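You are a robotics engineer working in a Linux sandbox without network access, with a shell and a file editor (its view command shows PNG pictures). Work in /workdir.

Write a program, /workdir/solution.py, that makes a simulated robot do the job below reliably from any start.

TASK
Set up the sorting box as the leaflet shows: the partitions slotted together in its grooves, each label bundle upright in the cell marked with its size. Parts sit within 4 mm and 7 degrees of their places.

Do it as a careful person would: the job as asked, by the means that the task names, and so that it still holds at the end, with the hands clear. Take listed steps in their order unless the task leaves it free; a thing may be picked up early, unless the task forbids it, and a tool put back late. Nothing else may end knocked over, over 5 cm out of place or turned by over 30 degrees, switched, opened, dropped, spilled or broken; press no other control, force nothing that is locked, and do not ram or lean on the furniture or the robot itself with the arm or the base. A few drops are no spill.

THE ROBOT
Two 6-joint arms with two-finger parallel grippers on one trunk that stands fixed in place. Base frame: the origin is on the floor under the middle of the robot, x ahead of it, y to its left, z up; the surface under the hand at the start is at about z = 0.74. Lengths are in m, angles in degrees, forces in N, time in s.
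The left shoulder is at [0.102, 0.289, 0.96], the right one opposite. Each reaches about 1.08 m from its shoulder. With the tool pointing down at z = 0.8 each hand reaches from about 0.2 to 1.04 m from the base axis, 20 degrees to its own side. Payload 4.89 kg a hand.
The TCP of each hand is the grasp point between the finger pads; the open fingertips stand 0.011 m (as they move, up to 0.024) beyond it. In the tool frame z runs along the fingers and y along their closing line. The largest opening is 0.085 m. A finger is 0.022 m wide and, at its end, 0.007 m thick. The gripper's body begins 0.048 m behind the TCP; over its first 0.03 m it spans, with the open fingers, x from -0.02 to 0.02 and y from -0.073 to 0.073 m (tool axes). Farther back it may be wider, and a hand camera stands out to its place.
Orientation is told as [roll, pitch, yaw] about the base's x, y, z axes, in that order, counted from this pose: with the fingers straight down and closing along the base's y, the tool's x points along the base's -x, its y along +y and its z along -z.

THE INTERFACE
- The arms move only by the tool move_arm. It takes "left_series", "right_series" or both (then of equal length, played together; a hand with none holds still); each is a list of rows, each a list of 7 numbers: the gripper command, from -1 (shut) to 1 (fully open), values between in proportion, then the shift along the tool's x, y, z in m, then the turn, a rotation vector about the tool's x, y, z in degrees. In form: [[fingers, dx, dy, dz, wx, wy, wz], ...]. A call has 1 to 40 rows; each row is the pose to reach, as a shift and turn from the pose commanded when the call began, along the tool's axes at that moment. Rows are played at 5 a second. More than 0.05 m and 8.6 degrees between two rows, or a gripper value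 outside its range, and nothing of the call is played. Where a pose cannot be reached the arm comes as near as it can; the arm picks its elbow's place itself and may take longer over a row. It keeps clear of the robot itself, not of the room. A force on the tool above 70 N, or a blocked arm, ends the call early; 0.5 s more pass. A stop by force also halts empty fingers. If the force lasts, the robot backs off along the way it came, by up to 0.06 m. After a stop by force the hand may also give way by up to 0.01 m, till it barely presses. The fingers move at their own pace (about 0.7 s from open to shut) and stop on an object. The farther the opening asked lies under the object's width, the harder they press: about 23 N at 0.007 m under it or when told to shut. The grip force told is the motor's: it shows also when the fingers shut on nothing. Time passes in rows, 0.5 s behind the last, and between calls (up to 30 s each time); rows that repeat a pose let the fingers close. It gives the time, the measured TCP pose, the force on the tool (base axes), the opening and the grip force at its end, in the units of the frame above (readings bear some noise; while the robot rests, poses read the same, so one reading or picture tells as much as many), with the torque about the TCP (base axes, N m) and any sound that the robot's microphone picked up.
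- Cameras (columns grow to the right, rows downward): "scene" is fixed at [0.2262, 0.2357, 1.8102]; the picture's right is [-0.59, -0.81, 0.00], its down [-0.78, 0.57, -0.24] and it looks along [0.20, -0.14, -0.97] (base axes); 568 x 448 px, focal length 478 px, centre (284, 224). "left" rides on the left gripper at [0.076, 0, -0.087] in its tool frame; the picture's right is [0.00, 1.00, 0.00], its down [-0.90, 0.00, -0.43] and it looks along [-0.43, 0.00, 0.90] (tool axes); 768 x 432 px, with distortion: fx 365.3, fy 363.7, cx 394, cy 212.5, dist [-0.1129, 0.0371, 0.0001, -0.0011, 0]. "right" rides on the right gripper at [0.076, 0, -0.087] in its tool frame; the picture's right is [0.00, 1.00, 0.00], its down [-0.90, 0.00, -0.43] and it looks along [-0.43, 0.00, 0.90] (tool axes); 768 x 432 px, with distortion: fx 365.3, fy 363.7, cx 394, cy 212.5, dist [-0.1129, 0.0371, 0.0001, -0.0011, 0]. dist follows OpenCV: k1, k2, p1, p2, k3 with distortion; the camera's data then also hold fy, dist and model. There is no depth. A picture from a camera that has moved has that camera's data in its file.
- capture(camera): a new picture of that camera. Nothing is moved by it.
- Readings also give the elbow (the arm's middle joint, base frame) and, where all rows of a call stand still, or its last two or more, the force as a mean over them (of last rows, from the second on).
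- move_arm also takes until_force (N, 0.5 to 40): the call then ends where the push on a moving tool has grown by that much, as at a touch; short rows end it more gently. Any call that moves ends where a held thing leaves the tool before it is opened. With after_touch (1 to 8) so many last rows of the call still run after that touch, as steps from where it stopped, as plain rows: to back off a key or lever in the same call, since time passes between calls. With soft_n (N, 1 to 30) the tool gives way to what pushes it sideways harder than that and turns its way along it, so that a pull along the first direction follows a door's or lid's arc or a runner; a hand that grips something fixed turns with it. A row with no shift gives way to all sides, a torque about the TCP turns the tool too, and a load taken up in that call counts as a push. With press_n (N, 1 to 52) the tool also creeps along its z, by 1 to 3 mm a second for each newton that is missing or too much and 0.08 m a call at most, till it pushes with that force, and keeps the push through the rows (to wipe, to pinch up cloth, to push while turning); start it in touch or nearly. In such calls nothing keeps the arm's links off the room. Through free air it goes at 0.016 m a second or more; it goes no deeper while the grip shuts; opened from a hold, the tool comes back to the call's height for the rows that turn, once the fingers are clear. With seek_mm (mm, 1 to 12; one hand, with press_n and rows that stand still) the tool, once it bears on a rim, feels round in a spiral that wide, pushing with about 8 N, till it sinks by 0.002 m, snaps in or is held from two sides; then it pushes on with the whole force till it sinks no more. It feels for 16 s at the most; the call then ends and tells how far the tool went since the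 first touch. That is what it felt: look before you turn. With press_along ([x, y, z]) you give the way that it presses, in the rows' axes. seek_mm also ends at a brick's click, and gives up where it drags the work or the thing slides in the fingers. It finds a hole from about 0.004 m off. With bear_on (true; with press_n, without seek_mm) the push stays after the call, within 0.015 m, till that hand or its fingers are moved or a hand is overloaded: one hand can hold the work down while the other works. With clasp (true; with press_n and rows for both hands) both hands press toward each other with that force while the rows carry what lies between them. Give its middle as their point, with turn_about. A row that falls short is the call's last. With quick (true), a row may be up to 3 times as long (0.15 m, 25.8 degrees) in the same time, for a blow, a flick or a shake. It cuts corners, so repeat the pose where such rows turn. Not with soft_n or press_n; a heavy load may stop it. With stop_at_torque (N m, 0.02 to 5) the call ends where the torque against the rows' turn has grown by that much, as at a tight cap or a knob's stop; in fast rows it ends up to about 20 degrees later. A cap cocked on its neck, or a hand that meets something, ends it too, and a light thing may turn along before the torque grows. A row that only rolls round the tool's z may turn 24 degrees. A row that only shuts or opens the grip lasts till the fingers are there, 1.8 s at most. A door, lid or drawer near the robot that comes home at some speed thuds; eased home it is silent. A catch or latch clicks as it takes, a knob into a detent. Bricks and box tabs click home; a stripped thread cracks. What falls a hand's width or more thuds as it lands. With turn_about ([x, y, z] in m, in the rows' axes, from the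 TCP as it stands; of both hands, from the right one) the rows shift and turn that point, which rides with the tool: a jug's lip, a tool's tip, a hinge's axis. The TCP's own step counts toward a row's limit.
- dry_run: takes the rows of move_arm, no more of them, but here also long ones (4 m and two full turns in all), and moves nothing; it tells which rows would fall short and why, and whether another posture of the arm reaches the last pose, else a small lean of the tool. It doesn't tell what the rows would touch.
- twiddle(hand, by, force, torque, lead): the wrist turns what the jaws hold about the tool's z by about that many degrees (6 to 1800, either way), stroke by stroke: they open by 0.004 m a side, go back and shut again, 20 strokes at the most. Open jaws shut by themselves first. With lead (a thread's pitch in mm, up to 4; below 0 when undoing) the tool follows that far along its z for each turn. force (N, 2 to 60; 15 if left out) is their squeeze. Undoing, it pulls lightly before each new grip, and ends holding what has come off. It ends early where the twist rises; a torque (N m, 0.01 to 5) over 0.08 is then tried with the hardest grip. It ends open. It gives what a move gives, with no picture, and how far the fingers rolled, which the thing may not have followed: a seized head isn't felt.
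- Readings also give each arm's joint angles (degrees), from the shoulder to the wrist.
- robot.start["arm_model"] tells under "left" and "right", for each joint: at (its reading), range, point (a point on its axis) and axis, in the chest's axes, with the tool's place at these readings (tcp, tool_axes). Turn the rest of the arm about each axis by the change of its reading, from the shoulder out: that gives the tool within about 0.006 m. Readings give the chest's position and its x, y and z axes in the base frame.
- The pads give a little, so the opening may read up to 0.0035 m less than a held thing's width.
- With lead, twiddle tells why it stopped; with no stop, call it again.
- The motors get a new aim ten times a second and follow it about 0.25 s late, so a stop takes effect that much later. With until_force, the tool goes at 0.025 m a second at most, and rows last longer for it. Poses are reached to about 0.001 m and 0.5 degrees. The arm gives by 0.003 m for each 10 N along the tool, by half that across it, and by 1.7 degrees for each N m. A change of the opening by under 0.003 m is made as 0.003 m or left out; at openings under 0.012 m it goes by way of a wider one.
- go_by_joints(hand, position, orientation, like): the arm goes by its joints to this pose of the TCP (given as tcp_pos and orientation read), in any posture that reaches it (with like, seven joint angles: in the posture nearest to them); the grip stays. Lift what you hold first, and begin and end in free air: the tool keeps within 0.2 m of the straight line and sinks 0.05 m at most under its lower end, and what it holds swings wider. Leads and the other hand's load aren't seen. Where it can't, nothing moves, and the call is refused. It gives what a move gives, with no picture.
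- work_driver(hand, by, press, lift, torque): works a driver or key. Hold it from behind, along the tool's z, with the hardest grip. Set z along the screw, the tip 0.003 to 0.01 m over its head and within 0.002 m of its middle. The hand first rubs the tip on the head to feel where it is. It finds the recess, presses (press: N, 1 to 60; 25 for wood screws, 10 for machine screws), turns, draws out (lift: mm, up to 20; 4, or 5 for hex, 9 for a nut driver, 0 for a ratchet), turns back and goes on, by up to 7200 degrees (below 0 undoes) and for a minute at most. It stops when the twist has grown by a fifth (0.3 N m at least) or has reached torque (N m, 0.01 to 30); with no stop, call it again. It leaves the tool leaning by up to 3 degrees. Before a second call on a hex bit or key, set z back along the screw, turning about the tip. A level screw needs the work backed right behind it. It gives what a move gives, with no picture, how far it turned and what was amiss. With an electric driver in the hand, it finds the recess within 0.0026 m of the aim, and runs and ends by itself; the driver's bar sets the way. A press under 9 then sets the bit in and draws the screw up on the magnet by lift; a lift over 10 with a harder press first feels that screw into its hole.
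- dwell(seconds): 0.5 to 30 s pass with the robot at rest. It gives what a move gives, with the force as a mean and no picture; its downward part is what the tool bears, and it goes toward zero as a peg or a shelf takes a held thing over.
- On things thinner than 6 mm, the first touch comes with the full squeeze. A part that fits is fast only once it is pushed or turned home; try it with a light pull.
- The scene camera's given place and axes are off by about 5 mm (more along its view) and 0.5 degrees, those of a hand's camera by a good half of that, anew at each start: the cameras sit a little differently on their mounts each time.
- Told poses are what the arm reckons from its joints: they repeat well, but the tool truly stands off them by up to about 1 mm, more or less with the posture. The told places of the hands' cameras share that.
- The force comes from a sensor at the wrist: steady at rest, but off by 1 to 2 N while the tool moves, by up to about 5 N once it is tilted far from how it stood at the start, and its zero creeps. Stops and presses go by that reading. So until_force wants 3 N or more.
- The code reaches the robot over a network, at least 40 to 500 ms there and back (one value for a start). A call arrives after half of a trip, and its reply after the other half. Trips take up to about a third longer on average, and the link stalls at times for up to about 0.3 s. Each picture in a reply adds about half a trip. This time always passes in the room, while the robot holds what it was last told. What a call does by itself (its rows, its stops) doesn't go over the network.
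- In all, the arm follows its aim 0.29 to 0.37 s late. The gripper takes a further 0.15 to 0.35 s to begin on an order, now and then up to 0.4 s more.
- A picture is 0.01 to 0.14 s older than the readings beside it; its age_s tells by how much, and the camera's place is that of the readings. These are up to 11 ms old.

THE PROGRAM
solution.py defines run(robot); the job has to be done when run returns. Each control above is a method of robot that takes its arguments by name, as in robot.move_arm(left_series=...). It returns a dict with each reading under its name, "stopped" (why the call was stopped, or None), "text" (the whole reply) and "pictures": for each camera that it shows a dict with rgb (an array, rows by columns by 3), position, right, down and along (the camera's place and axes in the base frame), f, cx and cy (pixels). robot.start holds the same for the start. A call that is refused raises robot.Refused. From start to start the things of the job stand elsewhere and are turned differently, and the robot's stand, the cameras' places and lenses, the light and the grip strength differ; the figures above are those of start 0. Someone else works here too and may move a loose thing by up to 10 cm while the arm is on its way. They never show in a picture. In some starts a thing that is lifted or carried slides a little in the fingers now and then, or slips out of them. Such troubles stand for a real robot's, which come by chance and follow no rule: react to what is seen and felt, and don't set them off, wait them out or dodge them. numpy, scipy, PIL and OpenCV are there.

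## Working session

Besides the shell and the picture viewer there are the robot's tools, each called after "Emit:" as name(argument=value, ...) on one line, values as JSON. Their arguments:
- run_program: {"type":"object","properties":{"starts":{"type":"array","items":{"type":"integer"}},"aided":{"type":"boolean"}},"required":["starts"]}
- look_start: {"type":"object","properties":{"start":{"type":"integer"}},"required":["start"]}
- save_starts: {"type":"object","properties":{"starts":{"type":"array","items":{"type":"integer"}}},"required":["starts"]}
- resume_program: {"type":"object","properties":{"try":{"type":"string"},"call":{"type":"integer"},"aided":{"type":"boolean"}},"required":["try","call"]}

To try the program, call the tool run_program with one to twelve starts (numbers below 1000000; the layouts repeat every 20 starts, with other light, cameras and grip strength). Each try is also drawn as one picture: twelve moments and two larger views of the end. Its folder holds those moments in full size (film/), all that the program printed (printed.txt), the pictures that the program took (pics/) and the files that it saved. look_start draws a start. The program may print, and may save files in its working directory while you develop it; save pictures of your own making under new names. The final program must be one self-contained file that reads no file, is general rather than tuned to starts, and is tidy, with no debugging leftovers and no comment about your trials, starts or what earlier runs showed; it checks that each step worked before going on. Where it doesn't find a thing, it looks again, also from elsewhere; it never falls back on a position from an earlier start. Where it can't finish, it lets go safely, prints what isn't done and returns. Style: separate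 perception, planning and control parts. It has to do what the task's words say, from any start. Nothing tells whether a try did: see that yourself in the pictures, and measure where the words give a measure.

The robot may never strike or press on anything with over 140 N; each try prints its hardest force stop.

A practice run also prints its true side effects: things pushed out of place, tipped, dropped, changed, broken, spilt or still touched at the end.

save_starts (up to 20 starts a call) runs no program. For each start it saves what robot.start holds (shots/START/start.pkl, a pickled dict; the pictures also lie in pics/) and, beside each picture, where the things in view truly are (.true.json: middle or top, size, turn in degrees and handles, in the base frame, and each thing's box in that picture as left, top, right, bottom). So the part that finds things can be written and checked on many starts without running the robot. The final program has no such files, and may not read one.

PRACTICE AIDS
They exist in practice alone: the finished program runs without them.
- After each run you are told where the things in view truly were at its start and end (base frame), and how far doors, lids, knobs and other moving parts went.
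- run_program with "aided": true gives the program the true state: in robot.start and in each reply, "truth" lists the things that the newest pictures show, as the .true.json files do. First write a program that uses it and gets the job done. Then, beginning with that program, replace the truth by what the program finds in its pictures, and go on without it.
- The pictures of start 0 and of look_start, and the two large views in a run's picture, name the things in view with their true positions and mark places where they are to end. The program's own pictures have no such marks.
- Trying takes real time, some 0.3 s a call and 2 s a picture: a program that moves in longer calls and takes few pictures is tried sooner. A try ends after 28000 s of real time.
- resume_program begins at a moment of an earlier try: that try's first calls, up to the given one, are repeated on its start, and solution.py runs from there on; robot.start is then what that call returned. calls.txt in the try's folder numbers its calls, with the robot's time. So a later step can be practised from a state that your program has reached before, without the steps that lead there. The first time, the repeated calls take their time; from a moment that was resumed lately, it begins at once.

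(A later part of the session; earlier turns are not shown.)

```bash
cd /workdir && cat src/30_view.py src/35_search.py
```

```text
# ======================================================================================
# Perception
# ======================================================================================

PERFECT, SURE, FAIR, LIKELY, POSSIBLE = 0.95, 0.8, 0.7, 0.6, 0.45    # qualities of a fit
FIRM, ARM_SLACK, MOUNT_SLACK = spread(1e-4, 1e-5), spread(0.25, 0.03), spread(3, 0.3)


class Camera:
    """A hand camera: how it truly sits on its mount and how it tints the picture."""

    def __init__(self):
        self.fix = np.eye(4)
        self.gains = None


def white_balance(image):
    """Gains that make the table and the leaflet grey, at a standard brightness."""
    pixels = image[::4, ::4].reshape(-1, 3)
    gains = np.ones(3, np.float32)
    for tint in (0.35, 0.2, 0.12):
        balanced = pixels * gains
        grey = (balanced.min(1) > (1 - tint) * balanced.max(1)) & (pixels.max(1) < 250)
        grey &= pixels.mean(1) > 0.55 * np.percentile(pixels.mean(1), 95)
        if grey.sum() > 200:
            level = np.median(pixels[grey], axis=0)
            gains = level.mean() / level * np.clip(165 / level.mean(), 0.7, 1.5) ** 0.5
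    return gains.astype(np.float32)


def colour_evidence(image):
    """For each pixel and colour, from 100 (surely that colour) to -100 (surely not)."""
    hue, saturation, value = cv2.split(cv2.cvtColor(image, cv2.COLOR_RGB2HSV))
    hue = (hue + 60) % 360 - 60
    brightness = np.log(value + 1)
    layers = []
    for hues, saturations, values in COLOUR_RANGES.values():
        noise = 2 / (value + 1)
        excess = np.maximum.reduce([
            np.maximum(hues[0] - hue, hue - hues[1]) / (4 + 60 * noise),
            (np.maximum(saturations[0] - saturation, saturation - saturations[1]) - noise) / 0.06,
            np.maximum(np.log(values[0] + 1) - brightness, brightness - np.log(values[1] + 1)) / 0.2])
        layers.append((100 - 100 * np.clip(excess, 0, 2)).astype(np.int8))
    return np.stack(layers, -1)


class View:
    """One picture with its place; hands are the grippers that may hide things in it."""

    def __init__(self, picture, camera, hands):
        axes = np.column_stack([picture["right"], picture["down"], picture["along"]])
        self.told = pose(picture["position"], Rotation.from_matrix(axes).as_matrix())
        self.camera, self.hands = camera, hands
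        self.pose = self.told @ camera.fix
        self.focal = np.array([picture["f"], picture.get("fy", picture["f"])], np.float32)
        self.centre = np.array([picture["cx"], picture["cy"]], np.float32)
        self.distortion = [float(k) for k in picture.get("dist", np.zeros(5))]
        self.height, self.width = picture["rgb"].shape[:2]
        self.image = cv2.GaussianBlur(picture["rgb"].astype(np.float32), (0, 0), 0.8)
        if camera.gains is None:
            camera.gains = white_balance(self.image)

    def evidence(self):
        return colour_evidence(self.image * self.camera.gains)

    def rays(self):
        """The lines of sight through every fourth pixel, at depth 1 in the camera's axes."""
        pixels = grid([(1.5, 1.5), (self.width, self.height)], 4).transpose(1, 0, 2)
        flat = cv2.undistortPoints(((pixels - self.centre) / self.focal).reshape(-1, 1, 2), np.eye(3),
                                   np.array(self.distortion)).reshape(pixels.shape)
        return np.dstack([flat, np.ones(pixels.shape[:2])])

    def depth_map(self, solids):
        """Depth of some solids at every fourth pixel."""
        targets = apply(self.pose, self.rays)
        depth = np.full(targets.shape[:2], np.inf)
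        for solid in solids:
            depth = np.minimum(depth, first_hit(*solid, self.eye, targets, 0.5 * MM))
        return depth

    @property
    def eye(self):
        return self.pose[:3, 3]

    def pixels(self, local):
        """Pixels of points given in the camera's axes; far outside for what it cannot see."""
        k1, k2, p1, p2, k3 = self.distortion
        depth = np.maximum(local[..., 2], 1e-3)
        x, y = local[..., 0] / depth, local[..., 1] / depth
        r2 = np.minimum(x * x + y * y, 3)
        radial = 1 + r2 * (k1 + r2 * (k2 + r2 * k3))
        bent = np.stack([x * radial + 2 * p1 * x * y + p2 * (r2 + 2 * x * x),
                         y * radial + 2 * p2 * x * y + p1 * (r2 + 2 * y * y)], -1)
        return np.where((r2 < 3)[..., None], bent * self.focal + self.centre, -1000)

    def project(self, points):
        return self.pixels(apply(inverse(self.pose), points))

    def contains(self, pixels, margin=3):
        return ((pixels[..., 0] >= margin) & (pixels[..., 0] < self.width - 1 - margin)
                & (pixels[..., 1] >= margin) & (pixels[..., 1] < self.height - 1 - margin))

    def colours_at(self, pixels):
        table = pixels.reshape(len(pixels), -1, 2).astype(np.float32)
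        values = cv2.remap(self.image, table, None, cv2.INTER_CUBIC, borderMode=cv2.BORDER_REPLICATE)
        return values.reshape(pixels.shape[:-1] + (3,))

    def sees(self, thing, points, others):
        """Which of the thing's points lie in the picture with nothing in front of them."""
        seen = self.contains(self.project(points))
        seen &= first_hit(*thing.solid, self.eye, points, -0.45 * MM) > 1
        length = np.linalg.norm(points - self.eye, axis=1)
        for solid in self.hands + [other.solid for other in others]:
            seen &= (1 - first_hit(*solid, self.eye, points, 1 * MM)) * length < 2 * MM
        return seen


def edge_pixels(view, points, tangents):
    """Where edges are expected in the picture, with the directions along and across them."""
    pixels = view.project(points)
    along = unit(view.project(points + tangents * MM) - pixels)
    return pixels, along, along[:, ::-1] * (1, -1)


def find_edges(view, points, tangents, reach):
    """Looks across each expected edge for the true one. Gives its pixel, normal and contrast."""
    pixels, along, across = edge_pixels(view, points, tangents)
    steps = np.arange(-reach - 1, reach + 1.1, 0.5)
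    probes = (pixels[:, None, None] + steps[:, None, None] * across[:, None, None]
              + np.array([-1.5, 0, 1.5])[:, None] * along[:, None, None])
    profile = view.colours_at(probes).mean(2)
    slope, steps = np.linalg.norm(profile[:, 2:] - profile[:, :-2], axis=-1), steps[1:-1]
    inner = slope[:, 1:-1]
    peaks = (inner >= slope[:, :-2]) & (inner > slope[:, 2:])
    merit = peaks * np.sqrt(inner) * np.exp(-0.5 * (steps[1:-1] / reach) ** 2)
    rows, best = np.arange(len(points)), merit.argmax(1)
    a, b, c = (slope[rows, best + k] for k in range(3))
    offset = steps[best + 1] + 0.25 * np.clip((a - c) / (a - 2 * b + c - 1e-9), -1, 1)
    return pixels + offset[:, None] * across, across, b * peaks[rows, best]


def visible_edges(view, thing, others):
    points = apply(thing.pose, thing.shape.edge_points)
    seen = view.sees(thing, points, [other for other in others if other is not thing])
    return seen, points[seen], thing.shape.edge_tangents[seen] @ thing.pose[:3, :3].T


def align(view, thing, others):
    """Turns a view that may be many pixels off, so that a thing's edges fall on strong ones."""
    pixels, _, across = edge_pixels(view, *visible_edges(view, thing, others)[1:])
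    if len(pixels):
        shifts = np.array(list(itertools.product(np.arange(-24, 25, 1.5), repeat=2)))
        moved = pixels + shifts[:, None]
        contrast = np.linalg.norm(view.colours_at(moved + across) - view.colours_at(moved - across), axis=-1)
        x, y = shifts[np.minimum(contrast, 25).mean(1).argmax()] / view.focal
        view.pose = view.pose @ from_twist(np.array([0, 0, 0, y, -x, 0]))


def refine(views, priors, others=(), reaches=(4, 3, 2, 2), slack=FIRM, mount_slack=FIRM):
    """Moves things until their edges lie on those in the pictures.

    priors maps each thing to the spread by which it may leave its pose, in its own axes. With
    slack each view may give a little as well, and with mount_slack the camera on its mount.
    """
    things, camera = list(priors), views[0].camera
    spreads = np.hstack([*priors.values(), *[slack] * len(views), mount_slack])
    state = np.zeros((len(spreads) // 6, 6))
    starts, mount = [thing.pose for thing in things], camera.fix
    offsets = [inverse(view.told @ view.camera.fix) @ view.pose if slack is FIRM else np.eye(4)
               for view in views]

    def settle():
        for thing, start, twist in zip(things, starts, state):
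            thing.pose = start @ from_twist(twist)
        camera.fix = mount @ from_twist(state[-1])
        for view, offset, twist in zip(views, offsets, state[len(things):]):
            view.pose = view.told @ view.camera.fix @ offset @ from_twist(twist)

    for reach in reaches:
        matches = []
        for (i, thing), (j, view) in itertools.product(enumerate(things), enumerate(views)):
            seen, points, tangents = visible_edges(view, thing, [*things, *others])
            if len(points):
                matches.append((i, j, thing.shape.edge_points[seen],
                                *find_edges(view, points, tangents, reach)))
        for _ in range(3):
            settle()
            normal, pull = np.diag(spreads ** -2.0), -state.ravel() / spreads ** 2
            for i, j, local, found, across, contrast in matches:
                view, points = views[j], apply(things[i].pose, local)
                error = ((view.project(points) - found) * across).sum(1)
                slope = np.stack([((view.project(points + d * 1e-5) - found) * across).sum(1) - error
                                  for d in (X, Y, Z)], 1) / 1e-5
                jacobian = np.zeros((len(points), len(state), 6))
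                for k, frame, sign in ((i, things[i].pose, 1), (len(things) + j, view.pose, -1),
                                       (-1, view.pose, -1)):
                    direction = slope @ frame[:3, :3]
                    lever = apply(inverse(frame), points)
                    jacobian[:, k] = sign * np.hstack([direction, np.cross(lever, direction)])
                jacobian = jacobian.reshape(len(points), -1)
                scale = max(0.25 * reach, np.median(np.abs(error)))
                weight = np.clip((contrast - 1.5) / 8, 0, 1) / (1 + (error / scale) ** 2)
                normal += jacobian.T @ (jacobian * weight[:, None])
                pull -= jacobian.T @ (error * weight)
            scaled = np.linalg.solve(normal * np.outer(spreads, spreads), pull * spreads)
            state += (scaled * spreads).reshape(-1, 6)
        settle()


def edge_support(views, thing, others=()):
    """The share of the thing's visible edge points that the pictures bear out, and their number."""
    hits = []
    for view in views:
        _, points, tangents = visible_edges(view, thing, others)
        if len(points):
            found, _, contrast = find_edges(view, points, tangents, 2)
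            hits += list((np.linalg.norm(found - view.project(points), axis=1) < 1.2) & (contrast > 2.5))
    return (np.mean(hits) if hits else 0.0), len(hits)


class Matcher:
    """Rates poses of a shape by how well its colours match some pictures, or over how large an area."""

    def __init__(self, views, shape, others, by_area=False):
        self.views, self.shape, self.others = views, shape, others
        self.rate = self.coverage if by_area else self.match
        self.depths = [view.depth_map(view.hands + [other.solid for other in others]) for view in views]
        for view, depth in zip(views, self.depths):    # a twin's colours tell nothing
            twins = view.depth_map([other.solid for other in others if other.shape is shape])
            depth[np.isfinite(twins) & (twins <= depth)] = 0
        self.random = np.random.default_rng(0)

    @staticmethod
    def look_up(view, depth, local):
        """Columns and rows of points, and whether nothing known stands in front of them."""
        pixels = view.pixels(local)
        inside = view.contains(pixels, 1)
        columns, rows = np.moveaxis(np.where(inside[..., None], pixels + 0.5, 0).astype(int), -1, 0)
        return columns, rows, inside & (depth[rows // 4, columns // 4] > local[..., 2] - 3 * MM)

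    def tally(self, poses):
        """For each pose the evidence for its colours, and the areas of it that are seen and hidden."""
        if len(poses) > 2000:
            return np.hstack([self.tally(poses[k:k + 2000]) for k in range(0, len(poses), 2000)])
        spots, normals = self.shape.spots.astype(np.float32), self.shape.spot_normals.astype(np.float32)
        sums = np.zeros((3, len(poses)))
        for view, depth in zip(self.views, self.depths):
            relative = (inverse(view.pose) @ poses).astype(np.float32)
            turned = relative[:, :3, :3].transpose(0, 2, 1)
            local = spots @ turned + relative[:, None, :3, 3]
            facing = np.maximum(-((normals @ turned) * unit(local)).sum(-1) - 0.1, 0)
            columns, rows, seen = self.look_up(view, depth, local)
            evidence = view.evidence[rows, columns, self.shape.spot_colours] / np.float32(100)
            sums += [(facing * share).sum(1) for share in (seen * evidence, seen, ~seen)]
        return sums

    def match(self, poses):
        """From 1 for a full match to -1; what cannot be seen draws the rating towards 0."""
        evidence, seen, hidden = self.tally(poses)
        return evidence / (seen + 0.15 * hidden + 1e-6)

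    def coverage(self, poses):
        """How much of the pictures each pose accounts for."""
        evidence, seen, _ = self.tally(poses)
        return evidence - 0.3 * seen

    def likely(self, places, radius, anywhere):
        """Which places have the shape's main colours close by in most pictures that show them.

        Unless anywhere is set, colours do not count where a known thing lies in the picture.
        """
        votes, counts = np.zeros(len(places)), np.zeros(len(places))
        for view, depth in zip(self.views, self.depths):
            local = apply(inverse(view.pose), places)
            columns, rows, seen = self.look_up(view, depth, local)
            free = (np.isinf(depth) | anywhere).repeat(4, 0).repeat(4, 1)[:view.height, :view.width]
            close = seen.copy()
            for colour in self.shape.main_colours:
                mask = cv2.medianBlur(((view.evidence[..., colour] > 30) & free).astype(np.uint8), 3)
                distance = cv2.distanceTransform(1 - mask, cv2.DIST_L2, 3)
                close &= distance[rows, columns] * local[:, 2] / view.focal[0] < radius
            votes += close
            counts += seen
        return (votes >= 0.6 * counts) & (votes >= min(2, len(self.views)))

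    def climb(self, poses, spreads, rounds=10, keep=3):
        """Improves poses by random steps that shrink, and drops the weaker ones on the way."""
        centre = pose(self.shape.middle)
        for scale in np.geomspace(1, 0.15, rounds):
            twists = self.random.normal(size=(len(poses), 40, 6)) * spreads * scale
            twists *= self.random.random(twists.shape) < 0.6
            twists[:, 0] = 0
            steps = np.tile(np.eye(4), (len(poses) * 40, 1, 1))
            steps[:, :3, :3] = Rotation.from_rotvec(twists[..., 3:].reshape(-1, 3)).as_matrix()
            steps[:, :3, 3] = twists[..., :3].reshape(-1, 3)
            trials = poses[:, None] @ centre @ steps.reshape(-1, 40, 4, 4) @ inverse(centre)
            ratings = self.rate(trials.reshape(-1, 4, 4)).reshape(-1, 40)
            order = np.argsort(-ratings.max(1))[:max(keep, int(len(poses) * 0.75))]
            poses = trials[order, ratings.argmax(1)[order]]
        return poses[:keep]

    def collides(self, thing):
        """Whether a part in this pose would share its room with a known thing."""
        points = apply(thing.pose, thing.shape.skin)
        return any(distance_to(*other.solid, points).min() < -4 * MM
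                   or other.shape is thing.shape and np.linalg.norm(other.middle - thing.middle) < 8 * MM
                   for other in self.others)

    def quality(self, thing):
        """Joins the match of colours and the support of edges; about 1 for a right pose."""
        if thing.shape is not BOX and self.collides(thing):
            return 0.0
        support, count = edge_support(self.views, thing, self.others)
        colours = self.match(thing.pose[None])[0]
        return (0.5 * colours + 0.7 * support - 0.1) * min(1, count / 40)

    def best(self, thing, poses, spreads):
        """Fits each pose to the edges. Gives the best one as a thing, and its quality."""
        fits = []
        for trial in map(thing.at, poses):
            refine(self.views, {trial: spreads}, self.others)
            fits.append((trial, self.quality(trial)))
        return max(fits, key=lambda fit: fit[1])

    def best_of_many(self, thing, poses, starts, keep):
        """Like best, for rough guesses by the thousand: only the good and distinct ones go on."""
        if not len(poses):
            return None, 0.0
        ranked, chosen = poses[np.argsort(-self.rate(poses))[:60 * starts]], []
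        while len(ranked) and len(chosen) < starts:
            chosen.append(ranked[0])
            near = np.linalg.norm(ranked[:, :3, 3] - ranked[0, :3, 3], axis=1) < 0.015
            alike = np.abs(np.einsum("kij,ij->kj", ranked[:, :3, :3], ranked[0, :3, :3])).min(1) > 0.94
            ranked = ranked[~(near & alike)]
        poses = self.climb(np.array(chosen), self.shape.play, keep=keep)
        if self.shape in RACKED:    # a plate looks much the same upside down
            middle = pose(Z * PLATE_HEIGHT / 2)
            poses = [*poses, *(poses @ middle @ pose(rotation=turn(X, 180)) @ inverse(middle))]
        return self.best(thing, poses, self.shape.play)

    def polish(self, thing, quality):
        """Gets a fit off neighbouring edges, by fitting anew from poses all round it."""
        play = self.shape.play
        steps = [from_twist(size * step) for size in (0.6, -0.6, 1.5, -1.5) for step in np.diag(play)]
        for _ in range(3 if quality > POSSIBLE else 0):
            found = self.best(thing, thing.pose @ np.array(steps), play)
            if found[1] < quality + 0.02:
                break
            thing, quality = found
        return thing, quality


def settled_poses(shape, rotations, places, ground):
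    """The shape in each rotation, lowered over each place (x, y) until it meets the ground."""
    outline = np.vstack([shape.corners, shape.skin[::len(shape.skin) // 40]]) - shape.middle
    poses = np.tile(np.eye(4), (len(rotations), len(places), 1, 1))
    for batch, rotation in zip(poses, rotations):
        points = outline @ rotation.T
        heights = (ground(places[:, None] + points[:, :2]) - points[:, 2]).max(-1)
        batch[:, :3, :3] = rotation
        batch[:, :3, 3] = np.c_[places, np.broadcast_to(heights, len(places))] - rotation @ shape.middle
    return poses.reshape(-1, 4, 4)


def search(views, thing, others, area, level):
    """Looks all over an area for a thing that rests on a level. Gives it and its quality."""
    matcher, shape = Matcher(views, thing.shape, others), thing.shape
    places = grid(area, 10 * MM if shape is BOX else 7 * MM).reshape(-1, 2)
    radius = max(0.025, np.ptp(shape.corners[:, 1]) * 0.6)
    places = places[matcher.likely(np.c_[places, np.full(len(places), level + 0.02)], radius, False)]
    places = places[matcher.random.permutation(len(places))[:900]]
    yaws = range(0, 360 if shape is BOX else 180, 15 if thing.is_bundle else 10)
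    rotations = [turn(Z, yaw) @ rest for rest in shape.rests for yaw in yaws]
    return matcher.best_of_many(thing, settled_poses(shape, rotations, places, lambda _: level), 24, 5)


def search_fallen(views, thing, others, area, level):
    """Looks for a thing that may lie in any way on or among the others. Gives it and its quality."""
    matcher, shape = Matcher(views, thing.shape, others, by_area=True), thing.shape
    cells = grid(np.add(area, [[-0.08], [0.08]]), 2 * MM)
    floor, sky = np.dstack([cells, np.full(cells.shape[:2], level)]), np.r_[np.mean(area, 0), level + 10]
    hits = np.min([np.minimum(first_hit(*other.solid, sky, floor), 1) for other in others], axis=0)
    relief = cv2.erode(level + 10 * (1 - hits), np.ones((3, 3)))

    def ground(points):
        return relief[tuple(np.moveaxis((points - cells[0, 0]) / (2 * MM) + 0.5, -1, 0).astype(int))]

    rotations = [*Rotation.random(500, random_state=0).as_matrix(),
                 *(turn(Z, yaw) @ rest for rest in shape.rests for yaw in range(0, 180, 10))]
    poses = settled_poses(shape, rotations, grid(area, 7 * MM).reshape(-1, 2), ground)
    likely = matcher.likely(poses[:, :3, :3] @ shape.middle + poses[:, :3, 3], 0.012, True)
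    return matcher.polish(*matcher.best_of_many(thing, poses[likely], 60, 12))


def search_swung(views, load, others, pivot):
    """Looks for a held part that has swung, mostly about the pivot's y. Gives it and its quality."""
    matcher = Matcher(views, load.shape, others, by_area=True)
    twists = matcher.random.normal(size=(4000, 6)) * spread(4, (10, 35, 10))
    poses = pivot @ np.array([from_twist(twist) for twist in twists]) @ inverse(pivot) @ load.pose
    return matcher.polish(*matcher.best_of_many(load, poses, 30, 8))


def follow(views, thing, others, spreads):
    """Finds a thing again close to its pose. Gives it and its quality."""
    matcher = Matcher(views, thing.shape, others)
    found = matcher.best(thing, [thing.pose], spreads)
    if found[1] < SURE:
        poses = matcher.climb(np.tile(thing.pose, (6, 1, 1)), spreads)
        other = matcher.best(thing, poses, spreads)
        if other[1] > found[1] + 0.1:
            return other
    return found


def legibility(views, thing, others):
    """Evidence that the thing's prints are where its pose puts them; below 0 if they are not."""
    evidence = 0.0
    for view, (points, normal, ink) in itertools.product(views, thing.shape.prints):
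        points = apply(thing.pose, points)
        sight = view.eye - points.mean(0)
        facing = unit(sight) @ thing.pose[:3, :3] @ normal
        if facing > 0.25 and view.sees(thing, points[::37], others).mean() > 0.85:
            darkness = -np.log(view.colours_at(view.project(points)).max(-1).clip(1))
            likeness = darkness @ ink / np.sqrt(len(ink) * (darkness.var() + 0.03 ** 2))
            evidence += (likeness - 0.3) * facing ** 2 / (sight @ sight)
    return evidence


def right_way_round(views, bundle, others):
    """Of the bundle's four poses with the same outline, the one that its prints bear out."""
    poses = [bundle.pose @ pose(rotation=turn(axis, 180)) for axis in (0 * Z, Z, X, Y)]
    return max(poses, key=lambda p: legibility(views, bundle.at(p), others) + 0.1 * p[2, 2])
```

```bash
cd /workdir && cat src/38_scene.py src/40_plan.py
```

```text
class Scene:
    """What is known of the things, kept up to date from pictures."""

    def __init__(self):
        self.box = Thing("box", BOX)
        self.parts = parts_in_order()
        self.holders = []
        self.overview = []    # the pictures of the last survey

    @property
    def level(self):
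        """Height of the mat on which the box stands."""
        return TABLE_HEIGHT + BOARD_THICKNESS if self.box.pose is None else self.box.pose[2, 3]

    @property
    def work_area(self):
        return square(self.box.middle, (0.28, 0.35))

    def others(self, thing):
        """All things at known places but this one."""
        return [other for other in [self.box, *self.holders, *self.parts]
                if other.pose is not None and not other.held and other.name != thing.name]

    def seat_of(self, part):
        """Of the part's two equal poses in its seat, the one nearer to its pose."""
        seat = self.box.pose @ part.seat
        return min(seat, half_turned(seat), key=lambda p: gap(p, part.pose)[1])

    def is_seated(self, part):
        if part.pose is None or part.seat is None or part.held:
            return False
        distance, angle = gap(self.seat_of(part), part.pose)
        return distance < 3.2 * MM and angle < 6

    def is_built_in(self, part):
        """Whether it is a seated partition that later parts hold fast and largely hide."""
        return (not part.is_bundle and self.is_seated(part)
                and any(map(self.is_seated, self.parts[self.parts.index(part) + 1:])))

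    # ---- the box

    def move_box(self, place):
        for part in filter(self.is_seated, self.parts):
            part.pose = place @ inverse(self.box.pose) @ part.pose
        self.box.pose = place

    def track_box(self, views, loads=()):
        """Finds the box again close to where it was. Tells if it is there."""
        play, others = spread((3, 3, 1e-3), (1e-3, 1e-3, 2)), [*self.others(self.box), *loads]
        found, quality = follow(views, self.box, others, play)
        if quality > LIKELY:
            refine(views, {found: play}, others, (2, 2), ARM_SLACK)
            self.move_box(found.pose)
        return quality > LIKELY

    def seek_box(self, views, area):
        """Looks for the box all over an area; it is taken to stay on its level. Tells if it was found."""
        found, quality = search(views, self.box, [], area, self.level)
        if quality > POSSIBLE:
            self.move_box(pose((*found.pose[:2, 3], self.level), turn(Z, heading(found.pose[:, 0]))))
        return quality > POSSIBLE and self.track_box(views) or quality > FAIR

    def calibrate(self, views):
        """Finds how a camera sits on its mount from pictures of the box. Tells if that worked.

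        Pictures from many sides also tell where the box is; a single one takes that as known.
        """
        camera, others = views[0].camera, self.others(self.box)
        for view in views:
            align(view, self.box, others)
        for prior in [spread(10, (0.05, 0.05, 3))] * 3 if len(views) > 1 else [FIRM]:
            refine(views, {self.box: prior}, others, (4, 4, 3, 2, 2), ARM_SLACK, MOUNT_SLACK)
            for view in views:
                view.pose = view.told @ camera.fix
        worked = all(edge_support([view], self.box, others)[0] > 0.7 for view in views)
        if not worked:
            camera.fix = np.eye(4)
        return worked

    # ---- the parts

    def accept(self, views, part, found, quality, least):
        """Takes a fit as the part's pose if it is good enough, and tells so."""
        if quality > least:
            part.pose = right_way_round(views, found, self.others(part)) if part.is_bundle else found.pose
        return quality > least

    def track(self, views, part, least=LIKELY):
        """Finds a part again close to where it was. Tells if it is there."""
        if part.pose is None:
            return False
        racked = any(gap(holder.pose, part.pose)[0] < 5 * MM for holder in self.holders)
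        play = spread((3, 1, 0.3), (2, 0.1, 1)) if racked else spread(3, 4)
        found, quality = follow(views, part, self.others(part), play)
        if self.is_built_in(part):
            return self.accept(views, part, found, quality, SURE) or True
        return self.accept(views, part, found, quality, least)

    def track_held(self, views, load, closing):
        """Finds a held part, which can only slide between the pads; closing is in the part's axes."""
        play = spread(4 - 3.85 * np.abs(closing), 0.1 + 5 * np.abs(closing))
        found, quality = follow(views, load, self.others(load), play)
        load.pose = found.pose
        return quality > LIKELY

    def track_offered(self, views, load, fingertips):
        """Finds a partition that a hand holds out; it may have swung between the fingertips."""
        others = self.others(load)
        fits = [follow(views, load, others, spread(3, 4))]
        if fits[0][1] < PERFECT:
            fits.append(search_swung(views, load, others, fingertips))
        return self.accept(views, load, *max(fits, key=lambda fit: fit[1]), FAIR)

    def seek(self, views, part):
        """Looks for a part that rests somewhere round the box."""
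        others = self.others(part)
        if part.shape in RACKED:
            racked = Thing(part.name, RACKED[part.shape])
            if self.accept(views, part, *search(views, racked, others, self.work_area, self.level), FAIR):
                self.holders = [holder for holder in self.holders if gap(holder.pose, part.pose)[0] > 0.03]
                self.holders.append(Thing("holder", HOLDERS[part.shape], part.pose))
                return
        found = search(views, part, others, self.work_area, self.level - BOARD_THICKNESS / 3)
        self.accept(views, part, *found, POSSIBLE)

    def seek_fallen(self, views, part, area):
        """Looks for a part that may lie askew, unless it is where it was thought to be. Tells if found."""
        others = self.others(part)
        found, quality = search_fallen(views, part, others, area, self.level)
        if part.pose is not None:
            near, support = follow(views, part, others, spread(3, 4))
            if support > quality - 0.05 or quality < FAIR:
                return self.accept(views, part, near, support, LIKELY)
        return self.accept(views, part, found, quality, FAIR)

    def take_stock(self, views):
        """Brings all parts up to date; those not found have no pose afterwards."""
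        self.overview = views
        lost = [part for part in self.parts if not part.held and not self.track(views, part)]
        for part in lost:
            part.pose = None
        for part in sorted(lost, key=lambda part: not part.is_bundle):
            self.seek(views, part)

    def note_fall(self, part, place):
        """Guesses where a part has landed that fell from this pose: back, in its seat or on the mat."""
        below = raised(place, self.level - apply(place, part.shape.corners)[:, 2].min())
        near = [guess for guess in (part.pose, self.seat_of(part.at(place)))
                if np.linalg.norm(guess[:2, 3] - place[:2, 3]) < 8 * MM and gap(guess, place)[1] < 15]
        part.pose = near[0] if near else below

    # ---- free space

    def seen_against(self, points, colours):
        """Through which points some picture of the survey shows a surface of one of these colours."""
        seen = np.zeros(len(points), bool)
        for view in self.overview:
            pixels = view.project(points)
            free = view.contains(pixels)
            for hand in view.hands:
                free &= np.isinf(first_hit(*hand, view.eye, points, 2 * MM))
            for step in ((-2, -2), (-2, 2), (2, -2), (2, 2)):
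                columns, rows = (pixels[free] + step + 0.5).astype(int).T
                free[free] = view.evidence[rows, columns][:, [*map(COLOURS.index, colours)]].max(1) > 0
            seen |= free
        return seen

    def unknown(self, points):
        """Which points are not known to be free, apart from the box."""
        by_box = distance_to(self.box.pose, [np.array([BOX.corners.min(0), BOX.corners.max(0) + Z])], points)
        return (by_box > 8 * MM) & ~self.seen_against(points, ["mat", "table"])

    def bare_mat(self):
        """A function that tells how far round a place (x, y) the survey showed nothing but mat."""
        step = 5 * MM
        cells = grid(self.work_area, step)
        points = np.dstack([cells, np.full(cells.shape[:2], self.level)]).reshape(-1, 3)
        bare = self.seen_against(points, ["mat"]).reshape(cells.shape[:2]).astype(np.uint8)
        room = cv2.distanceTransform(cv2.medianBlur(bare, 3), cv2.DIST_L2, 3) * step

        def room_at(places):
            index = np.clip((places[..., :2] - cells[0, 0]) / step + 0.5, 0, np.subtract(room.shape, 1))
            return room[tuple(np.moveaxis(index, -1, 0).astype(int))]

        return room_at


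# ======================================================================================
# Planning
# ======================================================================================

SHOULDERS = {"left": np.array([0.102, 0.289, 0.96]), "right": np.array([0.102, -0.289, 0.96])}
PARKING = {"left": pose((0.25, 0.8, 1.2), tool_rotation(60)),
           "right": pose((0.25, -0.8, 1.2), tool_rotation(-60))}
TRAVEL_HEIGHT = 0.14    # of the TCP over the mat: what it holds then clears the filled box
TALLEST = 0.06    # of the things on the mat
MAT_REACH = 0.13    # from the box to the mat's far edge, behind which the leaflet stands
APPROACH = 35 * MM
AWKWARD = 6    # cost of a grasp from which on it pays to make room first
# The 24 ways to stand squarely: upright ones first, then those with the top to the left or the robot.
ATTITUDES = sorted(Rotation.create_group("O").as_matrix().round(), key=lambda r: -r[:, 2] @ (-1, 2, 9))

# hold is the part's pose in the tool's axes, and width what lies between the pads. The fingers come
# with this opening, and feel by sink beyond their place for what the part lies on.
Grasp = collections.namedtuple("Grasp", "hold width cost sink opening")
# A part is put down in the pose rest; without one it is taken for the box.
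Move = collections.namedtuple("Move", "side grasp rest")


def wrist_angle(tool, side="left"):
    """About how far the arm's last joint is turned in this pose."""
    return wrapped(lean_and_yaw(tool)[1] - heading(tool[:3, 3] - SHOULDERS[side]))


def is_comfortable(tool, side="left"):
    """Whether the wrist has room and the hand leans, if much, to the robot or sideways."""
    lean, wrist = angle_between(tool[:3, 2], -Z), abs(wrist_angle(tool, side))
    return wrist < 160 if lean < 30 else wrist < 145 and lean < 55 and tool[0, 2] > -0.3


def eye_pose(eye, yaw, pitch):
    """The tool pose that puts the hand's camera at the eye."""
    rotation = tool_rotation(yaw, pitch)
    return pose(eye - rotation @ CAMERA_IN_TOOL, rotation)


def survey_poses(centre):
    """Tool poses that show the box and all round it: wide views, then close ones, then a wide one."""
    views = [((0, -0.13, 0.38), 0, 25), ((-0.15, -0.05, 0.33), 0, 0), ((0, 0.13, 0.38), 0, 25),
             ((0, 0.2, 0.33), -90, 0), ((0, 0.076, 0.23), -90, 0), ((-0.076, 0, 0.23), 0, 0),
             ((0, -0.076, 0.23), 90, 0), ((0, -0.2, 0.33), 90, 0)]
    return [eye_pose(centre + offset, yaw, pitch) for offset, yaw, pitch in views]


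def clearance(tool, opening, solids):
    """The least distance of the hand from some solids, as far as it is small."""
    blocks = gripper_blocks(opening)
    tips, room = apply(tool, np.vstack([corners(b) for b in blocks])), 0.03
    for frame, theirs in solids:
        nearest = distance_to(frame, theirs, tips).min()
        if nearest < 0.04:
            room = min(room, nearest, distance_to(tool, blocks, apply(frame, skin(theirs, 5 * MM))).min())
    return room


def lowest_point(tool, opening):
    return min(apply(tool, corners(b))[:, 2].min() for b in gripper_blocks(opening))


def grasps_at(tip, approach, closing, width, cost=0, sink=0):
    """The grasps, with either finger on either side, whose fingertips reach this point."""
    rotations = [np.column_stack([np.cross(line, approach), line, approach]) for line in (closing, -closing)]
    return [Grasp(inverse(pose(tip - approach * fingertip(width), rotation)), width, cost, sink, None)
            for rotation in rotations]


def partition_grasps(part):
    """From the top by the faces, as for the box: a cross partition by its tab."""
    if part.shape is CROSS:
        return grasps_at(Z * (PLATE_HEIGHT + 1 * MM), -Z, Y, PLATE)
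    return [grasp for x in (0, -12, 12, -36, 36, -48, 48)
            for grasp in grasps_at(X * x * MM + Z * (PLATE_HEIGHT - 14 * MM), -Z, Y, PLATE, abs(x) / 10)]


def pinches(points, axis, closing, approach):
    """Grasps of a plate across one of its axes, all along it and at several depths.

    The fingers may close a little askew to that axis. Shallow grasps feel for what lies beneath.
    """
    across, grasps = np.cross(closing, approach), []
    along = points @ across
    for offset in np.linspace(along.min() + 4 * MM, along.max() - 4 * MM, int(np.ptp(along) / (7 * MM)) + 1):
        between = points[np.abs(along - offset) < 10 * MM]
        levels = between @ axis
        sides = [between[np.abs(levels - level) < 0.5 * MM] for level in (levels.min(), levels.max())]
        firsts = np.array([side[(side @ approach).argmin()] for side in sides])
        if np.ptp(levels) < np.ptp(points @ axis) * 0.75:
            continue
        for depth, cost in ((12, 0), (7, 1), (4, 2.5), (1.8, 3.5))[:2 if axis[1] else 4]:
            reach = (firsts @ approach).max() + depth * MM
            held = [side[side @ approach < reach] for side in sides]
            middle = np.mean([side.mean(0) for side in held], axis=0)
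            cost += np.linalg.norm(middle - points.mean(0)) / 0.04 + abs(middle @ across - offset) / 0.01
            tip = across * offset + approach * reach + closing * (middle @ closing)
            grasps += grasps_at(tip, approach, closing, np.ptp(levels), cost, 4 * MM * (depth < 5))
    return grasps


def fallen_partition_grasps(part):
    """Grasps from about above for a partition that lies anyhow: by its faces, its edges or its ends."""
    down, grasps = -part.pose[2, :3], []
    for axis in (Y, Z, X) if part.shape is CROSS else (Y, Z):
        slope = 90 - angle_between(axis, down)
        for askew in (0, np.clip(slope, -20, 20))[:1 + (abs(slope) > 4)]:
            closing = turn(unit(np.cross(down, axis)), askew) @ axis
            steepest = unit(down - closing * (down @ closing))
            for lean in (0, 18, -18, 36, -36):
                approach = turn(closing, lean) @ steepest
                slant = angle_between(approach, down)
                if slant < 55:
                    grasps += [grasp._replace(cost=grasp.cost + abs(askew) / 10 + slant / 25)
                               for grasp in pinches(part.shape.skin, axis, closing, approach)]
    return grasps


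def squared(grasp):
    """The grasp once the fingers have shut: they turn a plate square to themselves by its faces."""
    if grasp.width > 2 * PLATE:
        return grasp
    normal = grasp.hold[:3, 1] * np.sign(grasp.hold[1, 1])
    pivot = pose(Z * (fingertip(PLATE) - 6 * MM))
    swing = pose(rotation=turn(unit(np.cross(normal, Y)), angle_between(normal, Y)))
    return grasp._replace(hold=pivot @ swing @ inverse(pivot) @ grasp.hold)


def bundle_grasps(bundle, lean):
    """From the side that is up, or leaning from there by an angle about the fingers' line."""
    down = -bundle.pose[2, :3]
    vertical = np.abs(down).argmax()
    straight = np.eye(3)[vertical] * np.sign(down[vertical])
    depths = ((13 if vertical == 2 and not lean else 16, 0), (8, 6))
    grasps = []
    for axis, way, slide, (depth, cost) in itertools.product(
            {0, 1, 2} - {vertical}, {lean, -lean}, (0, -7, 7, -14, 14), depths):
        closing = np.eye(3)[axis]
        approach, across = turn(closing, way) @ straight, np.cross(closing, straight)
        if abs(slide) * MM < np.abs(across) @ BUNDLE_HALF - 6 * MM:
            surface = (BUNDLE_HALF / (np.abs(approach) + 1e-9)).min()
            tip = approach * (depth * MM - surface) + across * slide * MM
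            cost += 2 * (axis != 1) + abs(slide) / 4
            grasps += grasps_at(tip, approach, closing, 2 * BUNDLE_HALF[axis], cost)
    return grasps


class Planner:
    """Chooses how one hand moves parts. reaches tells whether its arm can take a tool pose."""

    def __init__(self, scene, side, reaches, failed):
        self.scene, self.side, self.reaches, self.failed = scene, side, reaches, failed

    def room_at(self):
        return self.scene.bare_mat()

    def fit(self, part, grasp):
        """The grasp with the opening that suits the room round the part and its full cost, if any."""
        scene, tool = self.scene, part.pose @ inverse(grasp.hold)
        floor = min(scene.level, apply(part.pose, part.shape.corners)[:, 2].min())
        solids, fits = [other.solid for other in scene.others(part)], []
        if (not is_comfortable(tool, self.side) or lowest_point(tool, grasp.width) < floor - grasp.sink / 8
                or clearance(tool, grasp.width, solids) < 0.3 * MM):
            return None
        overhang = max(0, apply(tool, CAMERA_IN_TOOL)[0] - scene.box.middle[0] - MAT_REACH)
        cost = grasp.cost + 30 * overhang + (wrist_angle(tool, self.side) / 110) ** 4
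        cost += 8 * sum(np.less(gap(grasp.hold, hold), (6 * MM, 10)).all() for hold in self.failed[part.name])
        for margin, narrow in ((10, 0), (7, 1), (5, 2.5), (3, 5)):
            opening = min(grasp.width + 2 * margin * MM, FULL_OPENING)
            way = [backed(tool, back) for back in (0, APPROACH / 2, APPROACH)]
            room = min(clearance(place, opening, solids) for place in way)
            fingers = apply(tool, skin(gripper_blocks(opening + 4 * MM)[:2], 12 * MM))
            risk = max(0, 5 - room / MM) + 0.3 * scene.unknown(fingers).sum()
            if room > 0.8 * MM and min(clearance(place, opening, [part.solid]) for place in way) > 1.5 * MM:
                fits.append(grasp._replace(opening=opening, cost=cost + narrow + risk))
            if risk < 1:
                break
        return min(fits, key=lambda fit: fit.cost, default=None)

    def grasps(self, part, candidates):
        """Those of the grasps that the hand has room for and can reach, the best first."""
        fits = filter(None, (self.fit(part, grasp) for grasp in sorted(candidates, key=lambda g: g.cost)))
        fits = sorted(itertools.islice(fits, 80), key=lambda fit: fit.cost)
        return (grasp for grasp in fits[:16] if self.reaches(part.pose @ inverse(grasp.hold)))

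    def rests(self, part, grasp, attitudes):
        """Poses on the bare mat in which the hand can let go of the part, the roomiest first."""
        scene, solids = self.scene, [other.solid for other in self.scene.others(part)]
        places = grid(scene.work_area, 0.02).reshape(-1, 2)
        places = places[self.room_at(places) > 0.025]
        attitudes = [r for r in attitudes if angle_between(r @ grasp.hold[2, :3], -Z) < 55]
        poses = settled_poses(part.shape, attitudes, places, lambda _: scene.level)
        outlines = part.shape.skin[::7] @ poses[:, :3, :3].transpose(0, 2, 1) + poses[:, None, :3, 3]
        room = np.min([self.room_at(outlines) + 0.01, *(distance_to(*s, outlines) for s in solids)], (0, 2))
        rank = np.repeat(np.arange(len(attitudes)), len(places))
        remoteness = np.linalg.norm(poses[:, :2, 3] - SHOULDERS["left"][:2] - X[:2] * 0.35, axis=1)
        for k in np.argsort(2 * MM * rank + 0.02 * remoteness - np.minimum(room, 0.05))[:120]:
            tool = poses[k] @ inverse(grasp.hold)
            if (room[k] > 0.015 and is_comfortable(tool, self.side)
                    and lowest_point(tool, grasp.width) > scene.level - grasp.sink
                    and clearance(tool, grasp.opening, solids) > 5 * MM and self.reaches(tool)):
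                yield poses[k]

    def turning_grasps(self, bundle):
        """Grasps that lean so that a quarter turn brings the bundle's top further up."""
        if self.room_at(bundle.middle) < 0.025:
            return []
        upside_down = bundle.pose[2, 2] < -0.5
        leaning = [grasp for grasp in bundle_grasps(bundle, 45) if upside_down or grasp.hold[2, 2] < -0.5]
        return self.grasps(bundle, leaning)

    def is_easy_to_turn(self, bundle):
        return any(grasp.cost < 0.75 * AWKWARD for grasp in itertools.islice(self.turning_grasps(bundle), 1))

    def shift(self, part, grasps, attitudes):
        """A move to a free place; a bundle is to be upright there, or fit to be turned further."""
        for grasp in itertools.islice(grasps, 4):
            for rest in itertools.islice(self.rests(part, squared(grasp), attitudes), 30):
                if not part.is_bundle or rest[2, 2] > 0.5 or self.is_easy_to_turn(part.at(rest)):
                    return Move(self.side, grasp, rest)
        return None

    def move_aside(self, part):
        """A move to a free place; the hand leans if it cannot get at a bundle otherwise."""
        choices = ([bundle_grasps(part, lean) for lean in (0, 25)] if part.is_bundle
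                   else [fallen_partition_grasps(part)])
        moves = (self.shift(part, self.grasps(part, candidates), ATTITUDES) for candidates in choices)
        return next(filter(None, moves), None)

    def move_partition(self, part):
        """The left hand takes it for the box; the right one takes it to hand it over."""
        if self.side == "left":
            grasps = self.grasps(part, partition_grasps(part))
        else:
            free = [grasp for grasp in fallen_partition_grasps(part) if leaves_top_free(part, grasp)]
            grasps = (grasp for grasp in self.grasps(part, free) if handover(part, squared(grasp))[1])
        return next((Move(self.side, grasp, None) for grasp in grasps), None)

    def move(self, part):
        """The next move that brings a part nearer to its seat, if this hand can make one."""
        if not part.is_bundle:
            return self.move_partition(part)
        if self.side == "right":
            return self.move_aside(part)
        if part.pose[2, 2] > 0.7:
            grasp = next(self.grasps(part, bundle_grasps(part, 0)), None)
            return Move(self.side, grasp, None) if grasp else self.move_aside(part)
        higher = [r for r in ATTITUDES if r[2, 2] > part.pose[2, 2] + 0.5]
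        return self.shift(part, self.turning_grasps(part), higher) or self.move_aside(part)


def leaves_top_free(part, grasp):
    """Whether the hand keeps off the side from which the other one takes a partition."""
    tool = inverse(grasp.hold)
    top = apply(inverse(partition_grasps(part)[0].hold), Z * fingertip(PLATE))
    on_top = distance_to(tool, gripper_blocks(grasp.width), top) < 12 * MM
    return tool[2, 2] > -0.6 and not (on_top and part.shape is CROSS)


def obstacles(scene, part):
    """The loose bundles that may stand in the way of taking a part, the nearest first."""
    def distance(other):
        return distance_to(*part.solid, apply(other.pose, other.shape.skin)).min()

    loose = [other for other in scene.others(part) if other.is_bundle and not scene.is_seated(other)]
    return sorted((other for other in loose if distance(other) < 0.05), key=distance)


def handover(part, grasp):
    """Where the right hand holds out a partition, and the left hand's grasp, if there is room for one.

    Each hand comes from its own side, and both lean alike.
    """
    across, down = unit(grasp.hold[2, :3] + Z), unit(grasp.hold[2, :3] - Z + Y * 1e-6)
    options = []
    for taking in partition_grasps(part):
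        rotation = np.array([np.cross(down, across), across, -down])
        place = pose((0.45, 0, 1.0) - rotation @ part.shape.middle, rotation)
        left, right = place @ inverse(taking.hold), place @ inverse(grasp.hold)
        taking = taking._replace(opening=PLATE + 20 * MM)
        room = clearance(left, taking.opening, [(right, gripper_blocks(grasp.width + 10 * MM))])
        if room > 3 * MM and max(abs(wrist_angle(left)), abs(wrist_angle(right, "right"))) < 155:
            cost = taking.cost + max(0, 14 - room / MM) + abs(wrist_angle(left)) / 150
            options.append((cost, place, taking))
    return min(options, key=lambda option: option[0])[1:] if options else (None, None)


def choose_seat(scene, part, hold):
    """The part's seat or its half turn: a bundle is to read like its mark, if the wrist allows."""
    def wrist(seat):
        return abs(wrist_angle(scene.box.pose @ seat @ inverse(hold)))

    if part.is_bundle and wrist(part.seat) < 160:
        return part.seat
    return min(part.seat, half_turned(part.seat), key=wrist)


def entry_stages(part):
    """The way from hovering to a little below the rim, as runs of poses in the seat's axes.

    A partition is hardly shorter than its grooves allow. So one end dips in first and is pushed
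    against the back of its groove, and then the other end is lowered.
    """
    rim = RIM - FLOOR
    if part.is_bundle:
        return [[pose(Z * height) for height in stage] for stage in ([54 * MM], [52 * MM, rim - 6 * MM])]
    half = part.shape.corners[:, 0].max()

    def placed(along, height, slant):
        corner = (half + along * MM, 0, rim + height * MM)
        return pose(corner, turn(Y, np.degrees(slant * MM / half / 2))) @ pose(-X * half)

    return [[placed(-0.5, 10, 8)], [placed(-0.5, 8, 8), placed(-0.5, -4.5, 8), placed(0.8, -4.5, 8)],
            [placed(-0.2, -4.5, 8), placed(0, -7, 0)]]


def is_caught(part, actual, planned):
    """Whether a lower corner of a part has stayed higher than planned, or has gone astray."""
    feet = part.shape.corners[part.shape.corners[:, 2] < 1 * MM]
    errors = apply(actual, feet) - apply(planned, feet)
    return errors[:, 2].max() > 3.3 * MM or np.abs(errors[:, :2]).max() > 3 * MM


def release_height(scene, part, tool, opening):
    """How far over the tool pose for its seat a part is let go, so that the fingers touch nothing."""
    solids = [other.solid for other in scene.others(part)]
    return next((height for height in np.arange(0, 0.02, 0.5 * MM)
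                 if clearance(raised(tool, height), opening, solids) > 0.9 * MM), 0.02)
```

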